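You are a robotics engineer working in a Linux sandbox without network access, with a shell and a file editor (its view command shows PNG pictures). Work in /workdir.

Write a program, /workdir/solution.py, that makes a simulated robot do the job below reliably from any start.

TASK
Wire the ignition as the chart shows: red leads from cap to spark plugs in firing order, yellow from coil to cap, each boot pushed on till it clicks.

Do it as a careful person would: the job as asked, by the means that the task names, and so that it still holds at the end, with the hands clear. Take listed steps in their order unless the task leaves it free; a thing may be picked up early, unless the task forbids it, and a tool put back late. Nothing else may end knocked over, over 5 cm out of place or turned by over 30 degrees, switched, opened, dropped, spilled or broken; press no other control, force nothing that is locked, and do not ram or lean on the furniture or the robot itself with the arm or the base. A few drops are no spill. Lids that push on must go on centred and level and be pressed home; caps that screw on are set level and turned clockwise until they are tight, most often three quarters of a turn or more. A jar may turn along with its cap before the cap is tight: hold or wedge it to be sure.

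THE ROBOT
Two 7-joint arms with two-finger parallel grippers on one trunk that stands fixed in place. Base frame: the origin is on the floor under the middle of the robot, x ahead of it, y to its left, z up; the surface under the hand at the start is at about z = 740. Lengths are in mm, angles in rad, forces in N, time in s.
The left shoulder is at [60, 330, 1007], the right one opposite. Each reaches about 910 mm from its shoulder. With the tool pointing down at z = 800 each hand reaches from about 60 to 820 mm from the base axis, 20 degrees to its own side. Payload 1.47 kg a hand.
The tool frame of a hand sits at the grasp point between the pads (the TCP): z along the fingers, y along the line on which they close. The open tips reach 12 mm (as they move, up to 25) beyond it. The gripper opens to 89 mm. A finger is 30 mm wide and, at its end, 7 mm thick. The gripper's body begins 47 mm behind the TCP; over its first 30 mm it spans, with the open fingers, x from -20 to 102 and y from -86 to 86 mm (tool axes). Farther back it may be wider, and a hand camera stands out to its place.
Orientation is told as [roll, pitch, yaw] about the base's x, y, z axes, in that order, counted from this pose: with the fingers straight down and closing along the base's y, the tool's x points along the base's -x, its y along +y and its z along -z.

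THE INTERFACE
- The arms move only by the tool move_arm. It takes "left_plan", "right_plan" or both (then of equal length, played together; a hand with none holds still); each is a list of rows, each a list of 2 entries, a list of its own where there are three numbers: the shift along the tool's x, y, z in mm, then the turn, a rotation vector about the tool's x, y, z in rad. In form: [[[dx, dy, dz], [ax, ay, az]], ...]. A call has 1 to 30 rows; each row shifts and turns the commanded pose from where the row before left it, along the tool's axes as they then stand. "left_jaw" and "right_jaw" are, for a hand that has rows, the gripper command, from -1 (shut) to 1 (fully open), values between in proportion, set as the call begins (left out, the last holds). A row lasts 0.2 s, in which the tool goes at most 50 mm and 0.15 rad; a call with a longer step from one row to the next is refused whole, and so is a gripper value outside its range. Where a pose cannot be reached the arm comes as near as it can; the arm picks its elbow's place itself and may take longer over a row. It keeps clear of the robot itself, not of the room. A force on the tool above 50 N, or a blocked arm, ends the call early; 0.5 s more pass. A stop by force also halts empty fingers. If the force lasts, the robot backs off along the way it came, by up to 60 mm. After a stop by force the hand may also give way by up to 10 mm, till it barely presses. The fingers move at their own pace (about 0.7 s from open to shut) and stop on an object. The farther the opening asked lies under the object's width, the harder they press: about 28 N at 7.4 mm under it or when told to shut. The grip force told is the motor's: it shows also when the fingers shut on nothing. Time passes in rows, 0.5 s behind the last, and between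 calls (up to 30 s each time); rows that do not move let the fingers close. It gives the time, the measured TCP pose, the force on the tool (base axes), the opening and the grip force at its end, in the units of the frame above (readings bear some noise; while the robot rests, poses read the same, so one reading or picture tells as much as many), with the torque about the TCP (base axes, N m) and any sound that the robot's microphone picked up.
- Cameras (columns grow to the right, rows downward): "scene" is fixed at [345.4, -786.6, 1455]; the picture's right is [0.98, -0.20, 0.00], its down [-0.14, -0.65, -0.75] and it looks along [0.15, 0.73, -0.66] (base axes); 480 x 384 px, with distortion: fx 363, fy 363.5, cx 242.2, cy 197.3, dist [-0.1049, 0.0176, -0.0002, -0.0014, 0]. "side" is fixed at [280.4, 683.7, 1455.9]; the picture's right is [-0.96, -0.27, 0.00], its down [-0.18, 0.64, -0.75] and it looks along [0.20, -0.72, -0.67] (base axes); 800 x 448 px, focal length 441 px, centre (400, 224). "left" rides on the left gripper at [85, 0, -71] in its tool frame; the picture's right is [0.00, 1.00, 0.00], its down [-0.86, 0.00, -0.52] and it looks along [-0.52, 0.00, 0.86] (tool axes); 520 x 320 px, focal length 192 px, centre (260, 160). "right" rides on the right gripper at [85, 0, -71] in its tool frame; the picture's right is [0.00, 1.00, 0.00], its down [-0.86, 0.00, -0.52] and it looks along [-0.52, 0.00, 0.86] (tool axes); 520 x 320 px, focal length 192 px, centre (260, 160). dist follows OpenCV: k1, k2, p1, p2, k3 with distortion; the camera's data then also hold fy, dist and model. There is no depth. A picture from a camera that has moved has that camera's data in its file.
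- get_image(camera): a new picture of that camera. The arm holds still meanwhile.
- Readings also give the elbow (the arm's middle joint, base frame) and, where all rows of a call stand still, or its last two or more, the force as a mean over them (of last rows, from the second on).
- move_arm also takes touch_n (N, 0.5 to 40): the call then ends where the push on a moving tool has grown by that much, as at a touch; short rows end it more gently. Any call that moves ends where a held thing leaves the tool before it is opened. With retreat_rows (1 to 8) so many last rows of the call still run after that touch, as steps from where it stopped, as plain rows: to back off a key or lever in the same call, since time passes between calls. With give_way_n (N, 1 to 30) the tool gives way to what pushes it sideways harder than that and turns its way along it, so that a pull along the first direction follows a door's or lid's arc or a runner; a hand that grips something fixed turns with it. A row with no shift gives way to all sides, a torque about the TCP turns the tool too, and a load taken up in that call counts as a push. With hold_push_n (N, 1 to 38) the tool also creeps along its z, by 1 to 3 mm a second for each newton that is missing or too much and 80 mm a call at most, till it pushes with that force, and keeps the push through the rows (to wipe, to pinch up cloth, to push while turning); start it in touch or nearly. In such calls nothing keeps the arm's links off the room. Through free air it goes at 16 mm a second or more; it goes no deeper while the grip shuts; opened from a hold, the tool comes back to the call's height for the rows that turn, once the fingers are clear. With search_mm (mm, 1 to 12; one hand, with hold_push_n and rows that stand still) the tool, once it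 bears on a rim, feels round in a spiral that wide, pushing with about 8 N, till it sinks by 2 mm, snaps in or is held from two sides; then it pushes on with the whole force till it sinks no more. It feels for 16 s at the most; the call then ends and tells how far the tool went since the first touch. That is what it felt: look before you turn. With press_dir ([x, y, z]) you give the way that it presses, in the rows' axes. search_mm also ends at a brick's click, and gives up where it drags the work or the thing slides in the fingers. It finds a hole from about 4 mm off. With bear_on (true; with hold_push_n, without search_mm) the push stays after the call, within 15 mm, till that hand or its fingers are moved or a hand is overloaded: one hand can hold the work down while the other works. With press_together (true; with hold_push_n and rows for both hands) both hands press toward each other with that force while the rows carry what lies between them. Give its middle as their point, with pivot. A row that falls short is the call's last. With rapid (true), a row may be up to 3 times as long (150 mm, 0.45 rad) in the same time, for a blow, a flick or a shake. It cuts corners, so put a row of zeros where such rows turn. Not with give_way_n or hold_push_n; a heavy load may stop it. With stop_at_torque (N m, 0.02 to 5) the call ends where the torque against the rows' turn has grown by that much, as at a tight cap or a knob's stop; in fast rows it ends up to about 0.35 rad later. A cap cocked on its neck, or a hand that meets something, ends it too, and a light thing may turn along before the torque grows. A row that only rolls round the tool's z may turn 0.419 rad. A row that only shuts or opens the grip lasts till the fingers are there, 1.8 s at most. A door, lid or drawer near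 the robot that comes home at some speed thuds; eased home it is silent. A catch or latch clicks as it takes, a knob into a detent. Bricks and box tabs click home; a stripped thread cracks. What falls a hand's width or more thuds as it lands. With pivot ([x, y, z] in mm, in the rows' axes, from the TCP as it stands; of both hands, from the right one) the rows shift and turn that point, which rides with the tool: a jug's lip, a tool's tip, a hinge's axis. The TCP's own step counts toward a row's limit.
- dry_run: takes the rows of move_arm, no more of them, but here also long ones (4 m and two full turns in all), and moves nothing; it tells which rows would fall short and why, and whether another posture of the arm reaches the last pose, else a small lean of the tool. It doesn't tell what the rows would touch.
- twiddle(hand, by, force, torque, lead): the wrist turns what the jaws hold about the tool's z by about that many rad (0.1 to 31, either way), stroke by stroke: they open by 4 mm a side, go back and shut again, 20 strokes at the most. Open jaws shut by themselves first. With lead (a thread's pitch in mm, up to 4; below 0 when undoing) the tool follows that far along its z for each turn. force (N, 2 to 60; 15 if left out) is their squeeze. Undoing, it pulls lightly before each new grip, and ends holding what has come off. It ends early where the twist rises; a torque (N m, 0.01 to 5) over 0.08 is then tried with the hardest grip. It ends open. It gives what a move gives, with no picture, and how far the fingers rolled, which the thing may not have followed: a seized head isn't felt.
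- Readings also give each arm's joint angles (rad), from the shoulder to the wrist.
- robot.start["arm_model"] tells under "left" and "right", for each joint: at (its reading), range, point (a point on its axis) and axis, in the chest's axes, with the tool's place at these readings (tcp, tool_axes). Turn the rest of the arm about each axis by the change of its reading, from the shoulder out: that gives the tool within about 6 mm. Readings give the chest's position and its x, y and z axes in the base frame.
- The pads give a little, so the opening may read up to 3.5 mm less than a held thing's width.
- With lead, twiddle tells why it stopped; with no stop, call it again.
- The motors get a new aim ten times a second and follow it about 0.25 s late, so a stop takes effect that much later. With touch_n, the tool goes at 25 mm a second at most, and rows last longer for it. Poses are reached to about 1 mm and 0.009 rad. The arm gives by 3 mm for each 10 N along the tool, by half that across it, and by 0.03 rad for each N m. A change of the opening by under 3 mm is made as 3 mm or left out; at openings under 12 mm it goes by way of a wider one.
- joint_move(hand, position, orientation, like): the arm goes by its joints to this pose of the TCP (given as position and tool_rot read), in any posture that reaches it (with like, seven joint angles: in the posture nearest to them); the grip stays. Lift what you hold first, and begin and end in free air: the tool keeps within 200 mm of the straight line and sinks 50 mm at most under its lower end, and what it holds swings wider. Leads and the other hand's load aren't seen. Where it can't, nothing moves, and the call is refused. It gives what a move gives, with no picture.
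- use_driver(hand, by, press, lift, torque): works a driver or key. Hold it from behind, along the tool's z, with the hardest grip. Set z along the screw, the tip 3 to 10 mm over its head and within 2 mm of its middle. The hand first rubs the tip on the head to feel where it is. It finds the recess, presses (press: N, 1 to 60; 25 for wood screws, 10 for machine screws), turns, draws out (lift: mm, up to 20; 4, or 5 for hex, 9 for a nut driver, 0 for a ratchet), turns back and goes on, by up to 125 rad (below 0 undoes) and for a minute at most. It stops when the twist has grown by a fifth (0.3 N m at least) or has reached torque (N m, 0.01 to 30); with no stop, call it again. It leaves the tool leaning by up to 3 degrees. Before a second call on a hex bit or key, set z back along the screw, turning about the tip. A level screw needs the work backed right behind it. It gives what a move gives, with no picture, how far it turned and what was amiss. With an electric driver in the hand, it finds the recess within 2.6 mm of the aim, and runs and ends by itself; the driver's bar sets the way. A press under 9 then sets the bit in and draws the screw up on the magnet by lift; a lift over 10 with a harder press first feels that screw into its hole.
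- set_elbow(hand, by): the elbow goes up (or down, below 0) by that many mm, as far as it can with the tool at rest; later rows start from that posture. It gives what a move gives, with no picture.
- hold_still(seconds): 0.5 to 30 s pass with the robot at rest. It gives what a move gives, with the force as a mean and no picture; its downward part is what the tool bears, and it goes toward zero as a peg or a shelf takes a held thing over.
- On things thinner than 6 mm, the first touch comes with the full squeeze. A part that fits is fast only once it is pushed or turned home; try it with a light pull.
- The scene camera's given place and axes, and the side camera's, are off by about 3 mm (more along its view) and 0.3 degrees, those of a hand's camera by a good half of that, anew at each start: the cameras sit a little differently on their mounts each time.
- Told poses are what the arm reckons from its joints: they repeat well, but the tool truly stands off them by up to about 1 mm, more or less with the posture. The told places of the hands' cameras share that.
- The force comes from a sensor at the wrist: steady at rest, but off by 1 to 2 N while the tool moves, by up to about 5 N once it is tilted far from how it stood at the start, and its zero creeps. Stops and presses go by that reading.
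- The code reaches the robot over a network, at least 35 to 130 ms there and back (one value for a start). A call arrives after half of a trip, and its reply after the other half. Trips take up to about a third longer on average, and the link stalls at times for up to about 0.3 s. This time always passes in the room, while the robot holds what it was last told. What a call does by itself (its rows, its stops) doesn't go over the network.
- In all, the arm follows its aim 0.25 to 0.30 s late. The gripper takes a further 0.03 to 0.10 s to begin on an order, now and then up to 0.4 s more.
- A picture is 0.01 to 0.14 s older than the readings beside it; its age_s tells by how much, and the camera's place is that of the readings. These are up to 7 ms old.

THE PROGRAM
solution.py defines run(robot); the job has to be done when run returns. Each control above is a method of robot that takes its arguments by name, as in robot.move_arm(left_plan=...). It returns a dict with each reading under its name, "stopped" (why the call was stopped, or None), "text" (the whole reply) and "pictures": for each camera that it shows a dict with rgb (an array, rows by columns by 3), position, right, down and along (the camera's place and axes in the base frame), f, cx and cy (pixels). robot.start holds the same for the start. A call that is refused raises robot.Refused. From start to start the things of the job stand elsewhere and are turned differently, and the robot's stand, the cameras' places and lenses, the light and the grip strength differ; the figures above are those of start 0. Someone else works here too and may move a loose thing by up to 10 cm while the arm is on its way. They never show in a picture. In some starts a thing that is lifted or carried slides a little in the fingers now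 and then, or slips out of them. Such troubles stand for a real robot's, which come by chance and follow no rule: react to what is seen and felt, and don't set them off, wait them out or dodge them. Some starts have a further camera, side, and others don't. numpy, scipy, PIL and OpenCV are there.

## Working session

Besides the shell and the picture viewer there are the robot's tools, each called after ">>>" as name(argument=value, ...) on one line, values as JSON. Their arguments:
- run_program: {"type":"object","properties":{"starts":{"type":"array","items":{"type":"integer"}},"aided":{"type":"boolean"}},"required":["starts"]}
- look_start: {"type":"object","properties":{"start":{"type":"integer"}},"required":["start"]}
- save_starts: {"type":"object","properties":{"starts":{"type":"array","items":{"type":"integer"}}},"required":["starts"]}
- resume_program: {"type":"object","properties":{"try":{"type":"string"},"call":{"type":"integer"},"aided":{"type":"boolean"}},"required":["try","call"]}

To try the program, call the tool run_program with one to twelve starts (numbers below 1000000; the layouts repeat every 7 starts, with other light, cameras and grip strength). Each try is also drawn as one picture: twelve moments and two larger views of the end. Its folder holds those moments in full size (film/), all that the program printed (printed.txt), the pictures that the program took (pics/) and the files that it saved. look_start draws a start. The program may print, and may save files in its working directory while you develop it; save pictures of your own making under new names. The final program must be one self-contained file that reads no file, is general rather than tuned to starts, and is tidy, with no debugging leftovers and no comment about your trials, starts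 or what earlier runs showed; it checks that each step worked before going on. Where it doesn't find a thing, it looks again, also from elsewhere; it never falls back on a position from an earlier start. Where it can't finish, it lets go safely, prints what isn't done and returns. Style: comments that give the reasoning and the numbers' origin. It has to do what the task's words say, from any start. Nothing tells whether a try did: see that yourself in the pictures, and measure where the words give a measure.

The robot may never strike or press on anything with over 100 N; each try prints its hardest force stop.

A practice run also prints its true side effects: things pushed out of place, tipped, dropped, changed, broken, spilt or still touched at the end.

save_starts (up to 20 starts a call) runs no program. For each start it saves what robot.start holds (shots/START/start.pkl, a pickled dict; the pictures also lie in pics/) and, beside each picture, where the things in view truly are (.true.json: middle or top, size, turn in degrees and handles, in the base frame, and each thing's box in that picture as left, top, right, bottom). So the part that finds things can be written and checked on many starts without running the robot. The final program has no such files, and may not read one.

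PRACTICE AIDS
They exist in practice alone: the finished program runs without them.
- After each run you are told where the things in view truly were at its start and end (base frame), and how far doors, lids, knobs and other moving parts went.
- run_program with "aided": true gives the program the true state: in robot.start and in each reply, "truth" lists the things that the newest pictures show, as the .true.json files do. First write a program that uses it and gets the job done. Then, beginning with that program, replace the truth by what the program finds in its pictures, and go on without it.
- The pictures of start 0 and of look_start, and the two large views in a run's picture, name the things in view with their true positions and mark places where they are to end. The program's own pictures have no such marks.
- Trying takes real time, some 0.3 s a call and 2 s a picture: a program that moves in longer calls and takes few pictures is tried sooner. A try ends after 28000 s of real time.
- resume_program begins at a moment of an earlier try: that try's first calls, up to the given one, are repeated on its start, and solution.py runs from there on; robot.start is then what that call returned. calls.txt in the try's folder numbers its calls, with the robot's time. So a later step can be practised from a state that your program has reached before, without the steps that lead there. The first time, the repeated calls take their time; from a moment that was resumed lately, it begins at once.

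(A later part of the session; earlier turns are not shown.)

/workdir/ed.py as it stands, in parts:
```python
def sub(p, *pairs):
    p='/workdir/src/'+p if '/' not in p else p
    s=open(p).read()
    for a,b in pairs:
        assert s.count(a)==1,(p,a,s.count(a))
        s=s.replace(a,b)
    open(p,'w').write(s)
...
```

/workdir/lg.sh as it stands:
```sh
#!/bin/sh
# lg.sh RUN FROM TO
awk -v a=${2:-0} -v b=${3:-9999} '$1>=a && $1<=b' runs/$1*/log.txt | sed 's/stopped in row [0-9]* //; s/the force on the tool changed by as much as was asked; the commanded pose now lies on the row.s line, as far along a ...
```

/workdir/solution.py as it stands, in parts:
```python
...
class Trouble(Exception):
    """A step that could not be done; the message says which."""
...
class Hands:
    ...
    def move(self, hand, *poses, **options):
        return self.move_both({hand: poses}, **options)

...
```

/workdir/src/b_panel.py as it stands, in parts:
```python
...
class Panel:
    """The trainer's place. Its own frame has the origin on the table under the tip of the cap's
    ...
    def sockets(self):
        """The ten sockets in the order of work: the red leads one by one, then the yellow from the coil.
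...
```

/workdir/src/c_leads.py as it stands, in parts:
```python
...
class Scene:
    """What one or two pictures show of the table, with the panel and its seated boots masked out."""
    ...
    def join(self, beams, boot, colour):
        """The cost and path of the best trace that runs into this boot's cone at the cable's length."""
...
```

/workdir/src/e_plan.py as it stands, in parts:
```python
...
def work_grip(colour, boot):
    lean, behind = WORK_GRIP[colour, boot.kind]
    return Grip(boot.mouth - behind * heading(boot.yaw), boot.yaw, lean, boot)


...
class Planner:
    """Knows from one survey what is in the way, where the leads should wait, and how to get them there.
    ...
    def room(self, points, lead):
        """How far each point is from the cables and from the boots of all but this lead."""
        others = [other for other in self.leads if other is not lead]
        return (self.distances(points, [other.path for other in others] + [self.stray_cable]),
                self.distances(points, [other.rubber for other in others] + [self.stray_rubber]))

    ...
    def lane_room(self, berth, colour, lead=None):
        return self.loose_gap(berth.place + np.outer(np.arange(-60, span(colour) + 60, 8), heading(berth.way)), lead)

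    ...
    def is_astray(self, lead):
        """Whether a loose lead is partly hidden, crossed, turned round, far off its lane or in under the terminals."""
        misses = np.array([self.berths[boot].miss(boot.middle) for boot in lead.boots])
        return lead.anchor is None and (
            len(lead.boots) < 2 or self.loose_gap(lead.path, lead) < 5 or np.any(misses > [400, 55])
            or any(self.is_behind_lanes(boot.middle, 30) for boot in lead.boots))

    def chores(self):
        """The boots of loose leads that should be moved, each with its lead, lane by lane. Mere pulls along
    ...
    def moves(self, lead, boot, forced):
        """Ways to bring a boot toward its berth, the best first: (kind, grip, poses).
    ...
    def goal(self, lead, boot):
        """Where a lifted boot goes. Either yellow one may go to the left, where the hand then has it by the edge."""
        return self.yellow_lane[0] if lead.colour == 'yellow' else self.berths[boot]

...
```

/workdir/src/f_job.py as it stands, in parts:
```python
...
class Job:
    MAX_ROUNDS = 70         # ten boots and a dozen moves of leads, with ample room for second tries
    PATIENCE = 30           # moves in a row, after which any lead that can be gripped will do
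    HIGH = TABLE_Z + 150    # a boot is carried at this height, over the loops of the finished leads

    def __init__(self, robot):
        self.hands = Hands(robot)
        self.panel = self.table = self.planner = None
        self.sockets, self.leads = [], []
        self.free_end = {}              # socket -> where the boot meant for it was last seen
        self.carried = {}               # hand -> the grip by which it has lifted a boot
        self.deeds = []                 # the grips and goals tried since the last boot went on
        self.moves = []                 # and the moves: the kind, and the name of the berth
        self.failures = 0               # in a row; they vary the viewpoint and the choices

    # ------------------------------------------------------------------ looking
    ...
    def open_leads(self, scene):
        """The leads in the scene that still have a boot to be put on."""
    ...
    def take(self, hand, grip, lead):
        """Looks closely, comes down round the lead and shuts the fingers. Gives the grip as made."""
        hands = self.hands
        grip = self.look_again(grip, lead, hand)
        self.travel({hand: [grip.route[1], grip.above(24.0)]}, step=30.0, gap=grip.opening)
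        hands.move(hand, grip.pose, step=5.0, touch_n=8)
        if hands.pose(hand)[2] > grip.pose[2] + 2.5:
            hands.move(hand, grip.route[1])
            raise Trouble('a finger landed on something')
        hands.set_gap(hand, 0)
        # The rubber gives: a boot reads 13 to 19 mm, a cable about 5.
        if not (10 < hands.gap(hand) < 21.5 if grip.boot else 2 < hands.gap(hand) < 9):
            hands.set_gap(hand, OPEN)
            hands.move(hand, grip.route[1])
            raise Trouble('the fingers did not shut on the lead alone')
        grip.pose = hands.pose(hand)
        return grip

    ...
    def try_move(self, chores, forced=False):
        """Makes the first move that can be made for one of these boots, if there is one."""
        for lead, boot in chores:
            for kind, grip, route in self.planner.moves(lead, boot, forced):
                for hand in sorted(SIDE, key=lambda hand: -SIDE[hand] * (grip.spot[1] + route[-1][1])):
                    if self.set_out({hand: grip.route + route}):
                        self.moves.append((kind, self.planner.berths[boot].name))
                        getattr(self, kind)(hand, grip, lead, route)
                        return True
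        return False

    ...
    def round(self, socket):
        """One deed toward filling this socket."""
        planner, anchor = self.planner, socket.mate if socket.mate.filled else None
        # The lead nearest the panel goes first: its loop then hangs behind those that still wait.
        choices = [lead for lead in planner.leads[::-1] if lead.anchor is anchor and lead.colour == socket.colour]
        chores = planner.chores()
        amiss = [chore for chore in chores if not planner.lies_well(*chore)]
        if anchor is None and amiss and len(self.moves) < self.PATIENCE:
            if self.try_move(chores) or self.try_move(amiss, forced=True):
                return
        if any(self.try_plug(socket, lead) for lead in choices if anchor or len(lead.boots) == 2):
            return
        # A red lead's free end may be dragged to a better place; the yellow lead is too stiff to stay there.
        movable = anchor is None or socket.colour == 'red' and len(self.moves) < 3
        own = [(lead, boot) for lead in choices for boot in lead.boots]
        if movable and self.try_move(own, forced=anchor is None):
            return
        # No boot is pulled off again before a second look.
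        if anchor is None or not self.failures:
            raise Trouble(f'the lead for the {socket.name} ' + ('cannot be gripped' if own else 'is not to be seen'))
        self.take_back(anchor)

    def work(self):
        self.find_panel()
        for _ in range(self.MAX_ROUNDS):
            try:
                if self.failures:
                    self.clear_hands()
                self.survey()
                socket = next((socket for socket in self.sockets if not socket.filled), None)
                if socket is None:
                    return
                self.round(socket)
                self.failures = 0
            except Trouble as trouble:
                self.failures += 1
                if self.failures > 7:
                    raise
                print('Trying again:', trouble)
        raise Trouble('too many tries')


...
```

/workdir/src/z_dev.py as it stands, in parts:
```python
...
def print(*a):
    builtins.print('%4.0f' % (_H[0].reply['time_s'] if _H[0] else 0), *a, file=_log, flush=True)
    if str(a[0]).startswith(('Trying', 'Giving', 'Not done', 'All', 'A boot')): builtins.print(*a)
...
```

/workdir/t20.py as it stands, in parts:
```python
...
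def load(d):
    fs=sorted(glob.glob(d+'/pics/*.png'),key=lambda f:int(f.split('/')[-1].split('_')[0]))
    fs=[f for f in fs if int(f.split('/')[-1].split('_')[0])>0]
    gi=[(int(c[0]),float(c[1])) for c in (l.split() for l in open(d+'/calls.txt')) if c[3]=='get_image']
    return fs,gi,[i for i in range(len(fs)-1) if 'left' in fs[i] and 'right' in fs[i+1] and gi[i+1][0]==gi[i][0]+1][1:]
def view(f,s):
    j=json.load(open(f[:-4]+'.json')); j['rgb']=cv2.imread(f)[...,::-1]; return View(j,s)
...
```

```bash
cd /workdir; cat off.py; ls runs/055_start69; ls runs/055_start69/pics | wc -l; cat runs/055_start69/printed.txt | cut -c1-200; sed -n 1,12p runs/055_start69/calls.txt | cut -c1-200
```

```text
"""off.py RUN [indices]: top-down mosaics of the surveys of a try, from its saved pictures"""
import sys,glob,json,cv2,numpy as np
exec(open('src/a_base.py').read())
d=glob.glob(f'runs/{sys.argv[1]}*')[0]
fs=sorted(glob.glob(d+'/pics/*.png'),key=lambda f:int(f.split('/')[-1].split('_')[0]))
calls=[l.split() for l in open(d+'/calls.txt')]
gi=[(int(c[0]),float(c[1])) for c in calls if c[3]=='get_image']
fs=[f for f in fs if int(f.split('/')[-1].split('_')[0])>0]
assert len(fs)==len(gi),(len(fs),len(gi))
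def view(f):
    j=json.load(open(f[:-4]+'.json')); j['rgb']=cv2.imread(f)[...,::-1]; return View(j)
S=[i for i in range(len(fs)-1) if 'left' in fs[i] and 'right' in fs[i+1] and gi[i+1][0]==gi[i][0]+1][1:]
print(' '.join(f'{k}:{gi[i][0]}@{gi[i][1]:.0f}' for k,i in enumerate(S)))
if len(sys.argv)>2:
    out=[]; sc=float(sys.argv[3]) if len(sys.argv)>3 else 2.2
    for k in eval(sys.argv[2]):
        i=S[k]; vs=[view(fs[i]),view(fs[i+1])]
        xs,ys=np.arange(680,270,-sc),np.arange(560,-520,-sc)
        P=grid(xs,ys,[TABLE_Z+6]).reshape(len(xs),len(ys),3)
        w=[(v.sees(P)/np.linalg.norm(P-v.position,axis=-1)**30)[...,None] for v in vs]
        im=sum(v.at(v.rgb,P)*b for v,b in zip(vs,w))/(sum(w)+1e-200); im=np.clip(im[...,::-1]*160,0,255).astype('u1').copy()
        cv2.putText(im,f'{k} {gi[i][1]:.0f}s',(5,20),0,.6,(0,0,255),2); out.append(im)
    n=3
    while len(out)%n: out.append(0*out[0])
    cv2.imwrite('v/a.png',np.vstack([np.hstack(out[i:i+n]) for i in range(0,len(out),n)]))
calls.txt
film
film.png
pics
printed.txt
solution.py
238
Trying again: stopped in row 17 (left hand): the force on the tool changed by as much as was asked; the commanded pose now lies on the row's line, as far along as the tool got
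Trying again: stopped in row 4 (right hand): the held thing left the tool; the commanded pose is now the measured one
Trying again: a finger landed on something
Trying again: a finger landed on something
Trying again: a finger landed on something
Trying again: a finger landed on something
Trying again: a finger landed on something
Trying again: a finger landed on something
Trying again: a finger landed on something
Trying again: the lead for the plug 2 cannot be gripped
Trying again: the lead for the plug 2 cannot be gripped
1 4.6 s move_arm
2 6.4 s move_arm
3 6.5 s get_image
4 6.5 s get_image
5 11.2 s move_arm
6 13.0 s move_arm
7 13.1 s get_image
8 14.5 s move_arm
9 14.6 s get_image
10 15.8 s move_arm
11 19.2 s move_arm
12 22.2 s move_arm
```

View /workdir/runs/055_start69/film.png

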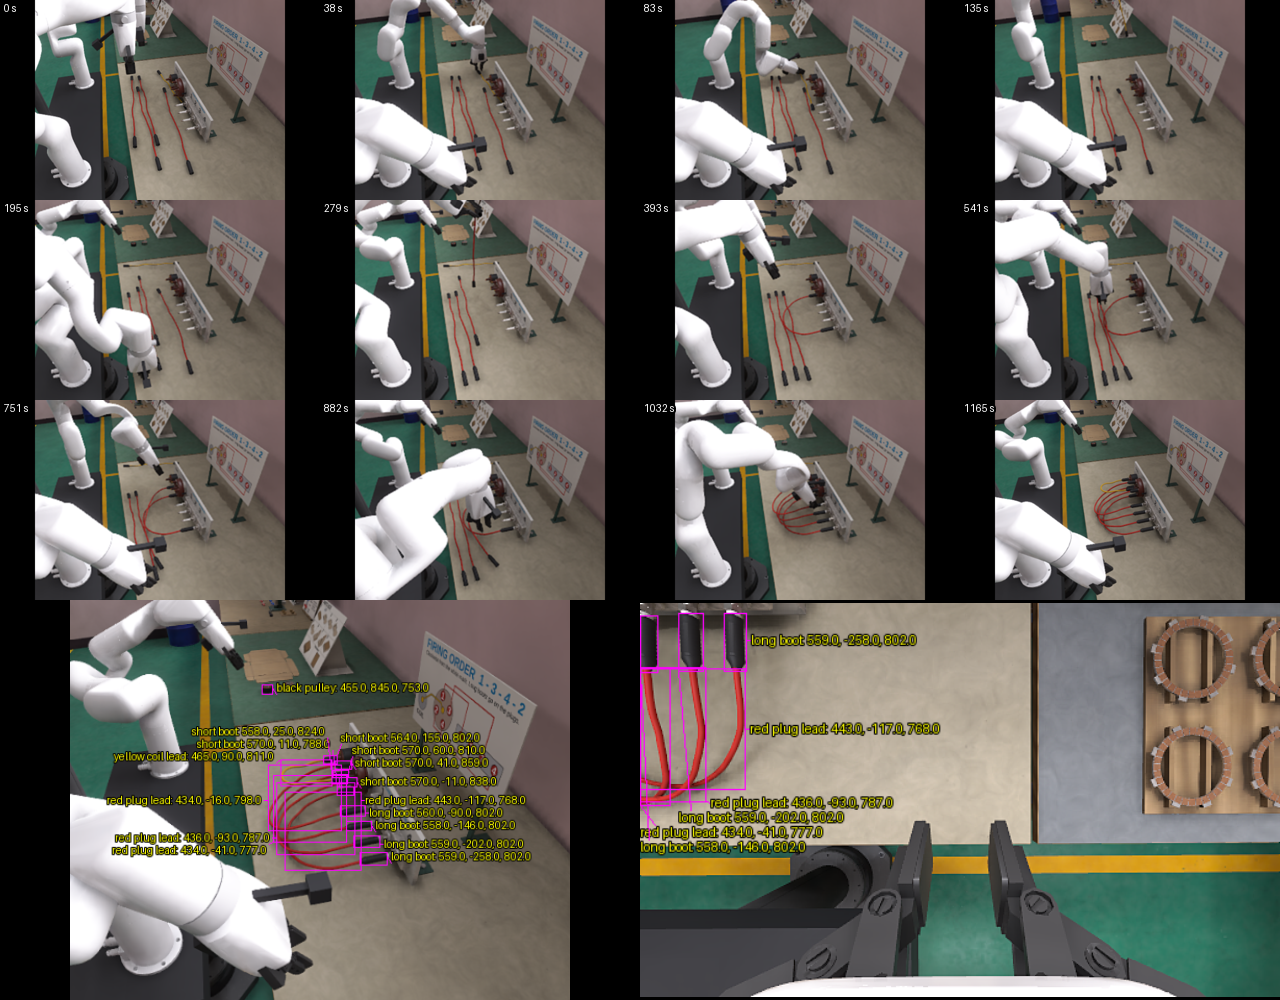

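```bash
cd /workdir; python3 off.py 055_start69; python3 off.py 055_start69 'range(12,36)' 2.6 >/dev/null
```

```text
0:18@29 1:35@71 2:45@94 3:66@154 4:78@175 5:91@203 6:102@223 7:113@242 8:133@298 9:145@324 10:166@355 11:188@389 12:210@424 13:224@445 14:249@508 15:260@530 16:270@548 17:280@564 18:290@582 19:300@599 20:310@617 21:320@633 22:331@650 23:350@705 24:361@723 25:384@755 26:387@758 27:410@817 28:434@850 29:437@853 30:448@874 31:470@908 32:494@943 33:516@977 34:539@1010 35:561@1045 36:581@1100 37:623@1161
```

View /workdir/v/a.png

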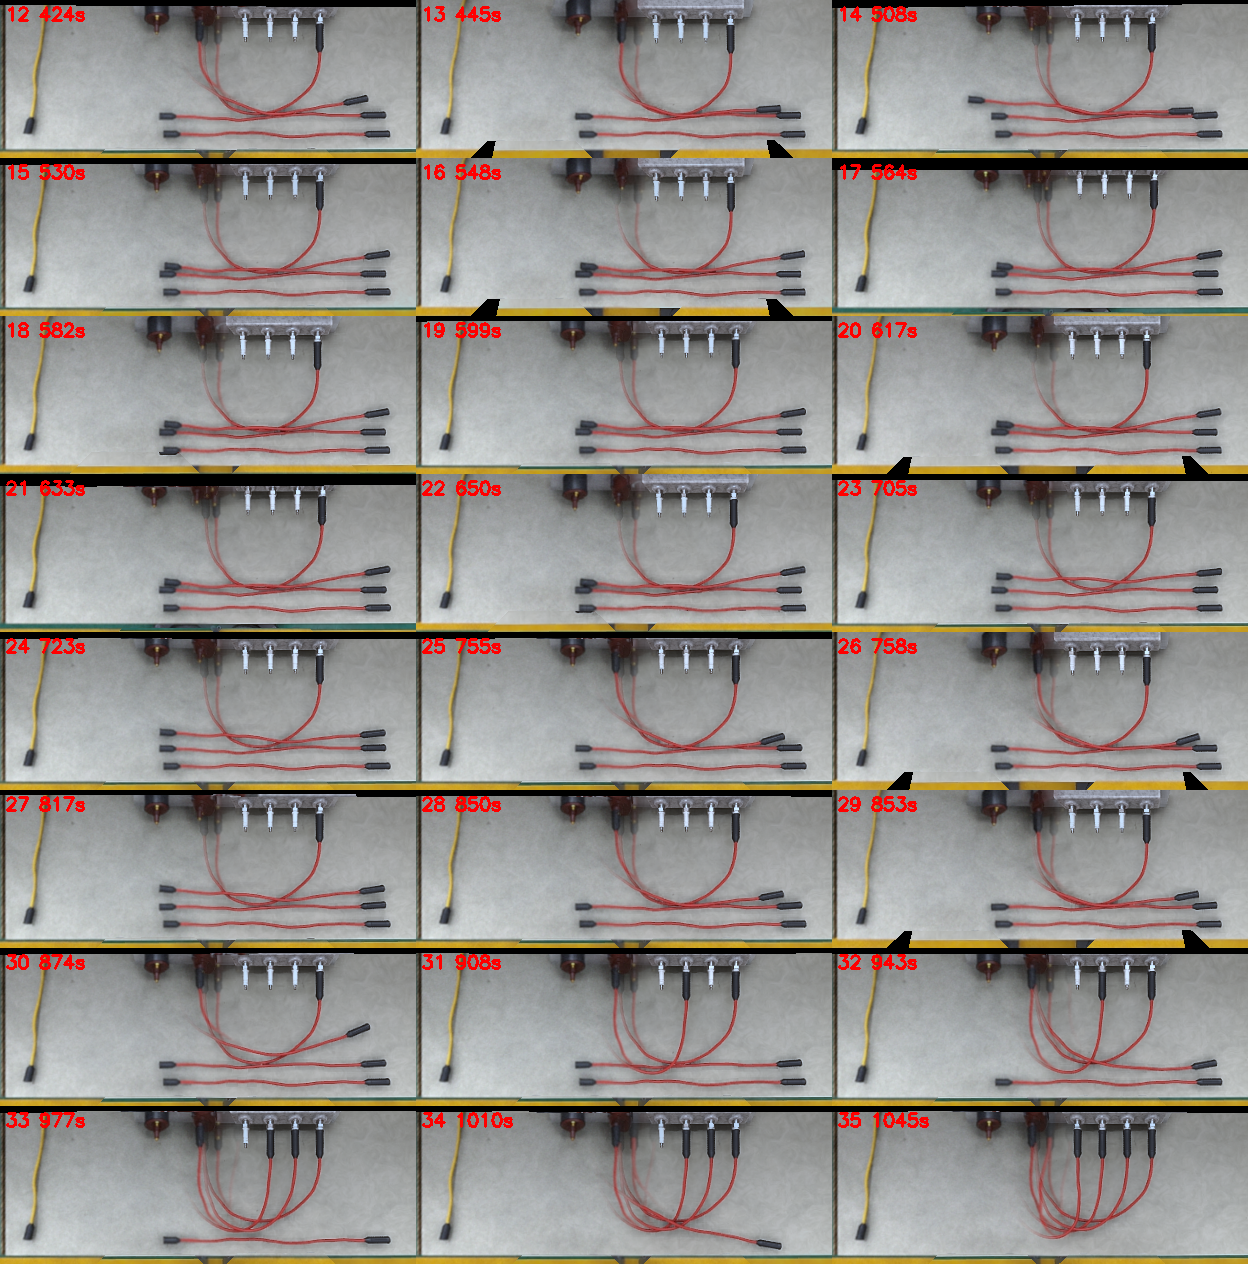

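```bash
cd /workdir; cat t23.py; ls runs | tail -60 | tr '\n' ' '; for d in runs/*start*; do if [ -f $d/state.txt ]; then s=${d##*start}; if [ $((s % 7)) = 6 ]; then echo $d; fi; fi; done | tail -3
```

```text
import sys,glob,json,ast,cv2,pickle,numpy as np
exec(''.join(open(f).read() for f in sorted(glob.glob('src/[a-y]_*.py'))))
src=open('t20.py').read(); exec(src[src.index('def load'):src.index('def measure')])
np.set_printoptions(precision=0,suppress=True)
run,ref=sys.argv[1:3]
fs,gi,S=load(glob.glob(f'runs/{run}*')[0]); st=ast.literal_eval(open(glob.glob(f'runs/{ref}*')[0]+'/state.txt').readline().split('STATE')[1].strip())
class R: start=pickle.load(open('shots/3/start.pkl','rb'))
job=Job(R); job.panel=P=Panel(*st['panel']); job.sockets=P.sockets(); job.table=st['table']
for k in eval(sys.argv[3]):
    i=S[k]; sc=Scene([view(fs[i],st['shift']['left']),view(fs[i+1],st['shift']['right'])],P,job.sockets,job.table)
    job.leads=job.open_leads(sc); pl=Planner(sc,job.leads,P,job.sockets,[],0)
    print('SURVEY',k,' | '.join(l.colour[0]+'%.0f '%l.cost+' '.join('%s(%.0f,%.0f,%.0f)'%(b.kind[0].upper(),*b.middle[:2],b.yaw) for b in l.boots) for l in job.leads))
    for lead,boot in pl.chores()[:int(sys.argv[4]) if len(sys.argv)>4 else 1]:
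        print('  chore',lead.colour,boot.middle[:2],'astray',pl.is_astray(lead),'room %.0f'%pl.lane_room(pl.goal(lead,boot),lead.colour,lead))
        for n,(kind,grip,route) in zip(range(5),pl.moves(lead,boot,False)):
            out=[]
            for hand in SIDE:
                arm=job.hands.arms[hand]; p=make_pose((355,170*SIDE[hand],1090),0,22)
                out.append('%.2f'%arm.margins(arm.postures(p),[p,*grip.route,*route]).max())
            print('    ',kind,grip.spot[:2],round(grip.yaw),grip.lean,bool(grip.boot),route[-1][:4],out)
035_start8 035_start9 036_start12 037_start50 037_start51 037_start52 037_start53 037_start54 037_start55 037_start56 038_start50 038_start52 039_start52 040_start52 041_start52 042_start50 043_start52 044_start52 045_start52 046_start52 047_start3 047_start6 048_start57 048_start58 048_start59 048_start60 048_start61 048_start62 048_start63 048_start64 048_start65 048_start66 048_start67 048_start68 049_start59 049_start60 049_start66 050_start59 051_start59 052_start59 053_start10 053_start17 053_start24 053_start3 053_start31 053_start66 054_start31 054_start33 055_start69 055_start70 055_start71 055_start72 055_start73 055_start74 055_start75 055_start76 055_start77 055_start78 055_start79 055_start80 runs/033_start6
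runs/035_start13
runs/047_start6
```

```bash
cd /workdir; cat > t25.py <<'E'
import sys,glob,json,ast,cv2,pickle,numpy as np
exec(''.join(open(f).read() for f in sorted(glob.glob('src/[a-y]_*.py'))))
src=open('t20.py').read(); exec(src[src.index('def load'):src.index('def measure')])
np.set_printoptions(precision=0,suppress=True)
run,ref=sys.argv[1:3]
fs,gi,S=load(glob.glob(f'runs/{run}*')[0]); st=ast.literal_eval(open(glob.glob(f'runs/{ref}*')[0]+'/state.txt').readline().split('STATE')[1].strip())
class R: start=pickle.load(open('shots/3/start.pkl','rb'))
job=Job(R); job.panel=P=Panel(*st['panel']); job.sockets=P.sockets(); job.table=st['table']
for k,nf,fails in eval(sys.argv[3]):
    for j,s in enumerate(job.sockets): s.filled=j<nf
    i=S[k]; sc=Scene([view(fs[i],st['shift']['left']),view(fs[i+1],st['shift']['right'])],P,job.sockets,job.table)
    job.leads=job.open_leads(sc); pl=Planner(sc,job.leads,P,job.sockets,[],fails)
    print('SURVEY',k,' | '.join(l.colour[0]+'%.0f '%l.cost+'@'*bool(l.anchor)+' '.join('%s(%.0f,%.0f,%.0f)%.2f'%(b.kind[0].upper(),*b.middle[:2],b.yaw,b.fit) for b in l.boots) for l in job.leads))
    ch=pl.chores()[:2] if nf%2==0 else [(l,l.boots[0]) for l in pl.leads if l.anchor]
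    for lead,boot in ch:
        print('  chore',lead.colour,boot.middle[:2],'astray',pl.is_astray(lead),'room %.0f'%pl.lane_room(pl.goal(lead,boot),lead.colour,lead), 'work', [x.min().round() for x in pl.room(work_grip(lead.colour,boot).footprint,lead)])
        for n,(kind,grip,route) in zip(range(0,6),pl.moves(lead,boot,False)):
            if n%2==0: print('    ',kind,grip.spot[:2],round(grip.yaw),grip.lean,bool(grip.boot),grip.raised,route[-1][:4],[x.min().round() for x in pl.room(grip.footprint,lead)])
E
python3 t25.py 055_start69 047_start6 '[(11,2,0),(12,3,0),(13,3,1),(14,2,0),(15,2,0),(16,2,1),(17,2,2),(22,2,7),(25,3,0),(28,3,0),(29,3,1)]'
```

```text
SURVEY 11 r1 S(421,115,90)0.50 L(427,-417,-87)0.54 | r2 L(382,-406,-89)0.54 S(378,126,89)0.49 | r2 S(332,115,90)0.48 L(333,-417,-88)0.53 | y2 S(357,481,162)0.50
SURVEY 12 r-7 S(379,126,90)0.49 L(382,-406,-88)0.54 | r-5 S(333,115,90)0.49 L(333,-417,-88)0.52 | r4 @L(419,-361,-78)0.55 | y3 S(357,480,164)0.50
  chore red [ 419. -361.] astray False room 2 work [np.float64(17.0), np.float64(17.0)]
     drag [ 420. -365.] -78 0.0 True False [ 479. -384.  768.  -68.] [np.float64(19.0), np.float64(17.0)]
     drag [ 420. -365.] 102 0.0 True False [ 479. -384.  768.  112.] [np.float64(19.0), np.float64(17.0)]
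     drag [ 425. -387.] -78 0.0 True False [ 488. -406.  768.  -68.] [np.float64(24.0), np.float64(17.0)]
SURVEY 13 r-6 S(378,126,90)0.50 L(381,-405,-88)0.50 | r-5 S(332,115,91)0.49 L(333,-416,-88)0.55 | r5 @L(397,-354,-83)0.48 | y2 S(356,481,163)0.47
  chore red [ 397. -354.] astray False room 2 work [np.float64(1.0), np.float64(11.0)]
SURVEY 14 r-7 S(378,126,88)0.49 L(382,-405,-87)0.51 | r-6 S(332,115,90)0.49 L(333,-417,-88)0.53 | r1 S(420,185,85)0.50 L(392,-343,-86)0.52 | y3 S(356,481,163)0.50
  chore red [ 392. -343.] astray False room 44 work [np.float64(1.0), np.float64(23.0)]
     drag [ 393. -347.] -86 0.0 True True [ 427. -420.  774.  -90.] [np.float64(1.0), np.float64(16.0)]
     drag [ 393. -347.] 94 0.0 True True [ 427. -420.  774.   90.] [np.float64(1.0), np.float64(16.0)]
  chore red [420. 185.] astray False room 44 work [np.float64(63.0), np.float64(23.0)]
     drag [421. 189.] 85 0.0 True False [424. 189. 768.  90.] [np.float64(76.0), np.float64(34.0)]
     drag [421. 189.] -95 0.0 True False [424. 189. 768. -90.] [np.float64(76.0), np.float64(34.0)]
     drag [422. 203.] 85 0.0 True False [424. 203. 768.  90.] [np.float64(89.0), np.float64(47.0)]
SURVEY 15 r-7 L(380,-407,-89)0.55 S(379,126,88)0.37 | r-6 L(334,-417,-88)0.52 S(332,116,91)0.49 | r1 L(429,-416,-81)0.55 S(399,112,83)0.39 | y3 S(356,480,164)0.50
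  chore red [399. 112.] astray False room 42 work [np.float64(1.0), np.float64(1.0)]
     drag [391. -86.] -90 0.0 False False [426. -85. 766. -90.] [np.float64(7.0), np.float64(172.0)]
     drag [391. -86.] 90 0.0 False False [426. -85. 766.  90.] [np.float64(7.0), np.float64(172.0)]
  chore red [379. 126.] astray False room 7 work [np.float64(11.0), np.float64(2.0)]
SURVEY 16 r-7 S(399,112,82)0.39 L(428,-416,-80)0.56 | r-6 S(379,125,91)0.38 L(379,-406,-90)0.56 | r-5 S(332,115,92)0.49 L(333,-416,-88)0.53 | y2 S(356,481,162)0.49
  chore red [399. 112.] astray False room 43 work [np.float64(1.0), np.float64(0.0)]
     drag [391. -85.] -91 0.0 False False [426. -85. 766. -90.] [np.float64(7.0), np.float64(170.0)]
     drag [391. -85.] 89 0.0 False False [426. -85. 766.  90.] [np.float64(7.0), np.float64(170.0)]
  chore red [379. 125.] astray False room 7 work [np.float64(11.0), np.float64(1.0)]
SURVEY 17 r-7 S(399,112,82)0.41 L(429,-416,-81)0.54 | r-7 S(379,126,86)0.36 L(380,-406,-88)0.55 | r-6 S(332,115,89)0.48 L(333,-417,-88)0.53 | y3 S(357,481,164)0.51
  chore red [399. 112.] astray False room 42 work [np.float64(2.0), np.float64(1.0)]
     drag [393. -37.] -85 0.0 False False [425. -37. 766. -90.] [np.float64(7.0), np.float64(126.0)]
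     drag [393. -37.] 95 0.0 False False [425. -37. 766.  90.] [np.float64(7.0), np.float64(126.0)]
     drag [393. -53.] -90 0.0 False False [426. -53. 766. -90.] [np.float64(10.0), np.float64(141.0)]
  chore red [379. 126.] astray False room 8 work [np.float64(10.0), np.float64(1.0)]
SURVEY 22 r-7 S(398,113,85)0.38 L(428,-416,-82)0.56 | r-7 S(379,126,89)0.36 L(380,-407,-90)0.54 | r-5 S(332,116,92)0.52 L(333,-417,-89)0.53 | y1 S(356,481,163)0.49
  chore red [398. 113.] astray True room 42 work [np.float64(1.0), np.float64(1.0)]
     lift [ 429. -420.] -82 0.0 True False [ 427. -420.  768.  -90.] [np.float64(45.0), np.float64(22.0)]
     lift [ 429. -420.] -82 0.0 True False [ 428. -540.  768.  -90.] [np.float64(45.0), np.float64(22.0)]
     lift [ 429. -420.] 98 0.0 True False [ 427. -420.  768.   90.] [np.float64(45.0), np.float64(22.0)]
  chore red [379. 126.] astray True room 7 work [np.float64(11.0), np.float64(1.0)]
SURVEY 25 r-7 S(378,126,89)0.48 L(380,-406,-88)0.53 | r-5 L(333,-417,-89)0.53 S(332,115,90)0.49 | r3 @L(402,-363,-74)0.50 | y3 S(357,481,164)0.49
  chore red [ 402. -363.] astray False room 1 work [np.float64(2.0), np.float64(3.0)]
SURVEY 28 r-7 S(377,126,91)0.49 L(381,-406,-86)0.52 | r-5 S(332,115,89)0.49 L(333,-417,-89)0.53 | r4 @L(406,-360,-80)0.52 | y2 S(357,481,162)0.50
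  chore red [ 406. -360.] astray False room 2 work [np.float64(7.0), np.float64(7.0)]
     drag [ 407. -364.] -80 0.0 True True [ 479. -384.  774.  -68.] [np.float64(8.0), np.float64(6.0)]
     drag [ 407. -364.] 100 0.0 True True [ 479. -384.  774.  112.] [np.float64(8.0), np.float64(6.0)]
SURVEY 29 r-7 S(377,126,92)0.51 L(380,-406,-86)0.55 | r-5 L(333,-416,-88)0.55 S(333,115,90)0.49 | r4 @L(406,-360,-79)0.53 | y2 S(356,481,164)0.48
  chore red [ 406. -360.] astray False room 2 work [np.float64(8.0), np.float64(7.0)]
     drag [ 407. -363.] -79 0.0 True True [ 479. -384.  774.  -68.] [np.float64(9.0), np.float64(6.0)]
     drag [ 407. -363.] 101 0.0 True True [ 479. -384.  774.  112.] [np.float64(9.0), np.float64(6.0)]
     drag [ 411. -386.] -79 0.0 True True [ 488. -406.  774.  -68.] [np.float64(13.0), np.float64(6.0)]
```

```bash
cd /workdir; cat rs.sh; cat ed.py; head -1 runs/047_start6/state.txt; grep -n "Planner(" -r src bed.py t2[0-9].py | cut -c1-160
```

```text
#!/bin/bash
# rs.sh RUN TIME [extra.py]: build solution.py to resume at the round that began at or just before TIME
cd /workdir
python3 - "$@" <<'P'
import sys,glob,ast
d=glob.glob(f'runs/{sys.argv[1]}*')[0]; T=float(sys.argv[2])
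st=[ast.literal_eval(l.split('STATE')[1].strip()) for l in open(d+'/state.txt')]
s=[x for x in st if x['t']<=T+0.5][-1]
calls=[l.split() for l in open(d+'/calls.txt')]
n=[int(c[0]) for c in calls if float(c[1])<=s['t']+0.051][-1]
src=''.join(open(f).read() for f in sorted(glob.glob('src/[a-z]_*.py')))+'\nRESUME = '+repr(s)+'\n'
if len(sys.argv)>3: src+=open(sys.argv[3]).read()
open('solution.py','w').write(src); print(d,'call',n,s)
P
python3 -m py_compile solution.py
def sub(p, *pairs):
    p='/workdir/src/'+p if '/' not in p else p
    s=open(p).read()
    for a,b in pairs:
        assert s.count(a)==1,(p,a,s.count(a))
        s=s.replace(a,b)
    open(p,'w').write(s)
def cut(p,a,b,new):
    p='/workdir/src/'+p if '/' not in p else p
    s=open(p).read();i=s.index(a);j=s.index(b,i) if b else len(s)
    open(p,'w').write(s[:i]+new+s[j:])
  26 STATE {'t': 26.4, 'panel': [560.65, 24.85, 0.3, 740.0, 21.72], 'table': [292.0, -632.0, 546.0], 'shift': {'left': -0.84, 'right': 0.28}, 'filled': [False, False, False, False, False, False, False, False, False, False], 'yaw': {'left': 0, 'right': 0}, 'free': {}}
src/f_job.py:67:        self.planner = Planner(scene, self.leads, self.panel, self.sockets, self.moves, self.failures)
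bed.py:102:        J.planner=Planner(FS(loops),J.leads,P,J.sockets,J.moves,J.failures)
t23.py:11:    job.leads=job.open_leads(sc); pl=Planner(sc,job.leads,P,job.sockets,[],0)
t25.py:12:    job.leads=job.open_leads(sc); pl=Planner(sc,job.leads,P,job.sockets,[],fails)
```

```bash
cd /workdir; python3 - <<'E'
from ed import *
sub('f_job.py',
("    MAX_ROUNDS = 70         # ten boots and a dozen moves of leads, with ample room for second tries\n",
 "    MAX_ROUNDS = 90         # ten boots and a dozen moves of leads, with ample room for second tries\n"
 "    MAX_FAILURES = 12       # in a row: three from each viewpoint\n"),
("        self.failures = 0               # in a row; they vary the viewpoint and the choices\n",
 "        self.landings = []              # where a finger has landed on something since the last move\n"
 "        self.failures = 0               # in a row; they vary the viewpoint and the choices\n"),
("""            hands.move(hand, grip.route[1])
            raise Trouble('a finger landed on something')""",
"""            self.landings.append(grip.spot)
            hands.move(hand, grip.route[1])
            raise Trouble('a finger landed on something')"""),
("""            for kind, grip, route in self.planner.moves(lead, boot, forced):
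""",
"""            for kind, grip, route in self.planner.moves(lead, boot, forced):
                # What keeps a finger off a cable is most often a finished loop, which runs along over it.
                if grip.boot is None and any(np.linalg.norm(grip.spot - spot) < 60 for spot in self.landings):
                    continue
"""),
("""        # No boot is pulled off again before a second look.
""",
"""        self.landings.clear()           # with nothing else left, those places get another try
        # No boot is pulled off again before a second look.
"""),
("""                self.failures = 0
            except""", """                self.failures, self.landings = 0, []
            except"""),
("if self.failures > 7:", "if self.failures >= self.MAX_FAILURES:"),
)
E
cat src/[a-z]_*.py > solution.py; cat >> solution.py <<'E'
RESUME = {'panel': [560.0, 24.8, 0.2, 740.0, 21.7], 'table': [292.0, -632.0, 546.0], 'shift': {'left': 0.0, 'right': 0.0}, 'filled': [True, True] + [False] * 8, 'yaw': {'left': 0, 'right': 0}, 'free': {}}
E
python3 -m py_compile solution.py && echo ok; sed -n 256,262p runs/055_start69/calls.txt
```

```text
ok
256 523.6 s move_arm
257 524.7 s move_arm
258 526.3 s move_arm
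259 530.3 s move_arm
260 530.4 s get_image
261 530.5 s get_image
262 536.2 s move_arm
```

>>> resume_program(try="055_start69", call=259)

```text
start 69: the program ran to its end; ended at 953 s after 243 calls; force stops 0; side effects: none; picture: runs/056_start69/film.png
truly, at the start (base frame, mm): red plug lead middle [347.0, 41.0, 745.0]; short boot middle [373.0, 300.0, 750.0], turned 174.0 degrees; long boot middle [321.0, -227.0, 749.0], turned -6.0 degrees; red plug lead middle [397.0, -94.0, 745.0]; short boot middle [395.0, 166.0, 750.0], turned -179.0 degrees; long boot middle [401.0, -363.0, 749.0], turned 1.0 degrees; red plug lead middle [422.0, 29.0, 745.0]; short boot middle [423.0, 289.0, 750.0], turned 180.0 degrees; long boot middle [422.0, -240.0, 749.0], turned 0.0 degrees; red plug lead middle [537.0, -144.0, 745.0]; short boot middle [552.0, 116.0, 750.0], turned 177.0 degrees; long boot middle [523.0, -412.0, 749.0], turned -3.0 degrees; yellow coil lead middle [598.0, 142.0, 745.0]; short boot middle [569.0, 325.0, 750.0], turned 9.0 degrees; short boot middle [626.0, -41.0, 750.0], turned -171.0 degrees
truly, at the end (base frame, mm): red plug lead middle [434.0, -16.0, 796.0]; short boot middle [570.0, 40.0, 859.0], turned -94.0 degrees; long boot middle [560.0, -90.0, 802.0], turned -92.0 degrees; red plug lead middle [437.0, -93.0, 784.0]; short boot middle [570.0, -11.0, 837.0], turned -64.0 degrees; long boot middle [558.0, -202.0, 802.0], turned -90.0 degrees; red plug lead middle [437.0, -34.0, 778.0]; short boot middle [570.0, 60.0, 810.0], turned 91.0 degrees; long boot middle [558.0, -146.0, 802.0], turned 89.0 degrees; red plug lead middle [443.0, -116.0, 769.0]; short boot middle [570.0, 11.0, 789.0], turned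 88.0 degrees; long boot middle [559.0, -258.0, 802.0], turned 93.0 degrees; yellow coil lead middle [465.0, 89.0, 811.0]; short boot middle [564.0, 155.0, 802.0], turned -90.0 degrees; short boot middle [558.0, 25.0, 823.0], turned -90.0 degrees; black pulley middle [455.0, 845.0, 753.0], turned -90.0 degrees
```

```bash
cd /workdir; ./lg.sh 056_start69 0 700 190
```

```text
 531 SURVEY 1 r1 L(429,-416,-82) S(399,112,83) | r1 S(379,125,88) L(380,-406,-88) | r2 S(333,114,90) L(333,-417,-88) | y3 S(356,480,164)
 537 drag right red by None  [391. -84.] -92 0.0 [425. -84. 766. -90.]
 552 SURVEY 2 r-6 S(378,125,87) L(381,-406,-88) | r-6 L(333,-417,-88) S(332,115,92) | r2 S(436,123,79) L(396,-405,-89) | y2 S(356,480,165)
 558 drag left red by short  [437. 127.] 79 0.0 [424. 128. 768.  90.]
 573 SURVEY 3 r-7 S(424,124,84) L(398,-406,-84) | r-7 S(378,125,88) L(378,-406,-92) | r-5 S(332,115,90) L(333,-417,-88) | y2 S(356,480,163)
 573       no reach left [425. 128. 766.  84.   0.   0.] [424. 128. 768.  90.   0.   0.] 0.02
 576       joint_move right [0.15, -0.81, 0.33, 2.43, 0.09, 1.14, 0.4]
 580 lift right red by short  [425. 128.] 84 0.0 [424. 128. 768.  90.]
 630 SURVEY 4 r-6 S(378,125,87) L(380,-406,-88) | r-5 S(332,115,90) L(333,-417,-88) | r1 S(419,124,90) L(433,-405,-83) | y2 S(356,480,164)
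 636 plug [('left', 'cap tower for plug 2', [419.0, 124.0, 750.0], 90)]
 652    sunk, to go [16.4  0.  -0.4] [-0.6, 1.6, 1.1]
 657       stop None snap
 664 SURVEY 5 r-7 S(379,125,88) L(380,-406,-88) | r-6 S(333,114,91) L(334,-417,-88) | r5 L(410,-348,-78) | y2 S(356,480,164)
 668       joint_move right [1.89, -1.13, -0.62, 2.34, -0.96, 1.74, 1.36]
 672 plug [('right', 'plug 2', [410.0, -348.0, 749.0], -78)]
 688    sunk, to go [13.  -0.8  0. ] [1.1, 1.0, -0.1]
 692       stop None snap
 699 SURVEY 6 r-7 S(378,126,88) L(380,-405,-87) | r-6 S(332,114,90) L(334,-417,-89) | y2 S(357,480,162)
```

```bash
cd /workdir; cat >> solution.py <<'E'
_take0 = Job.take
def _take1(self, hand, grip, lead):
    if grip.boot is None:
        self.landings.append(grip.spot); raise Trouble('TEST landed')
    return _take0(self, hand, grip, lead)
Job.take = _take1
def _stop(self, lead, tasks): raise KeyboardInterrupt
Job.plug = _stop
_run0 = run
def run(robot):
    with suppress(KeyboardInterrupt): _run0(robot)
E
python3 -m py_compile solution.py && echo ok
```

```text
ok
```

>>> resume_program(try="055_start69", call=259)

```text
start 69: the program ran to its end; ended at 601 s after 27 calls; force stops 0; side effects: none; picture: runs/057_start69/film.png
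truly, at the start (base frame, mm): red plug lead middle [347.0, 41.0, 745.0]; short boot middle [373.0, 300.0, 750.0], turned 174.0 degrees; long boot middle [321.0, -227.0, 749.0], turned -6.0 degrees; red plug lead middle [397.0, -94.0, 745.0]; short boot middle [395.0, 166.0, 750.0], turned -179.0 degrees; long boot middle [401.0, -363.0, 749.0], turned 1.0 degrees; red plug lead middle [422.0, 29.0, 745.0]; short boot middle [423.0, 289.0, 750.0], turned 180.0 degrees; long boot middle [422.0, -240.0, 749.0], turned 0.0 degrees; red plug lead middle [537.0, -144.0, 745.0]; short boot middle [552.0, 116.0, 750.0], turned 177.0 degrees; long boot middle [523.0, -412.0, 749.0], turned -3.0 degrees; yellow coil lead middle [598.0, 142.0, 745.0]; short boot middle [569.0, 325.0, 750.0], turned 9.0 degrees; short boot middle [626.0, -41.0, 750.0], turned -171.0 degrees
truly, at the end (base frame, mm): red plug lead middle [331.0, -146.0, 745.0]; short boot middle [332.0, 114.0, 750.0], turned 179.0 degrees; long boot middle [333.0, -415.0, 749.0], turned 1.0 degrees; red plug lead middle [376.0, -135.0, 745.0]; short boot middle [378.0, 124.0, 750.0], turned 178.0 degrees; long boot middle [380.0, -404.0, 749.0], turned 0.0 degrees; red plug lead middle [413.0, -146.0, 756.0]; short boot middle [424.0, 113.0, 751.0], turned -165.0 degrees; long boot middle [425.0, -414.0, 749.0], turned 6.0 degrees; red plug lead middle [443.0, -119.0, 766.0]; short boot middle [570.0, 11.0, 789.0], turned 89.0 degrees; long boot middle [559.0, -258.0, 802.0], turned 94.0 degrees; yellow coil lead middle [539.0, 456.0, 747.0]; short boot middle [355.0, 480.0, 749.0], turned 76.0 degrees; short boot middle [721.0, 425.0, 750.0], turned -100.0 degrees; friction plate middle [406.0, -879.0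, 757.0], turned -67.0 degrees
Trying again: TEST landed
```

```bash
cd /workdir; ./lg.sh 057_start69 0 900 150
```

```text
 531 SURVEY 1 r1 L(380,-406,-88) S(379,125,88) | r1 L(428,-416,-82) S(399,112,83) | r2 S(333,114,89) L(333,-417,-89) | y2 S(356,480,164)
 537 drag right red by None  [391. -84.] -91 0.0 [425. -84. 766. -90.]
 537 Trying again: TEST landed
 541 SURVEY 2 r-7 S(399,112,83) L(428,-414,-82) | r-6 S(379,125,91) L(380,-405,-89) | r-5 S(332,114,91) L(333,-416,-88) | y2 S(356,480,163)
 546 lift right red by long  [ 429. -418.] -82 0.0 [ 426. -420.  768.  -90.]
 596 SURVEY 3 r-7 S(378,125,87) L(380,-406,-90) | r-6 L(333,-417,-89) S(332,114,89) | r1 S(424,114,83) L(425,-415,-83) | y3 S(356,480,164)
```

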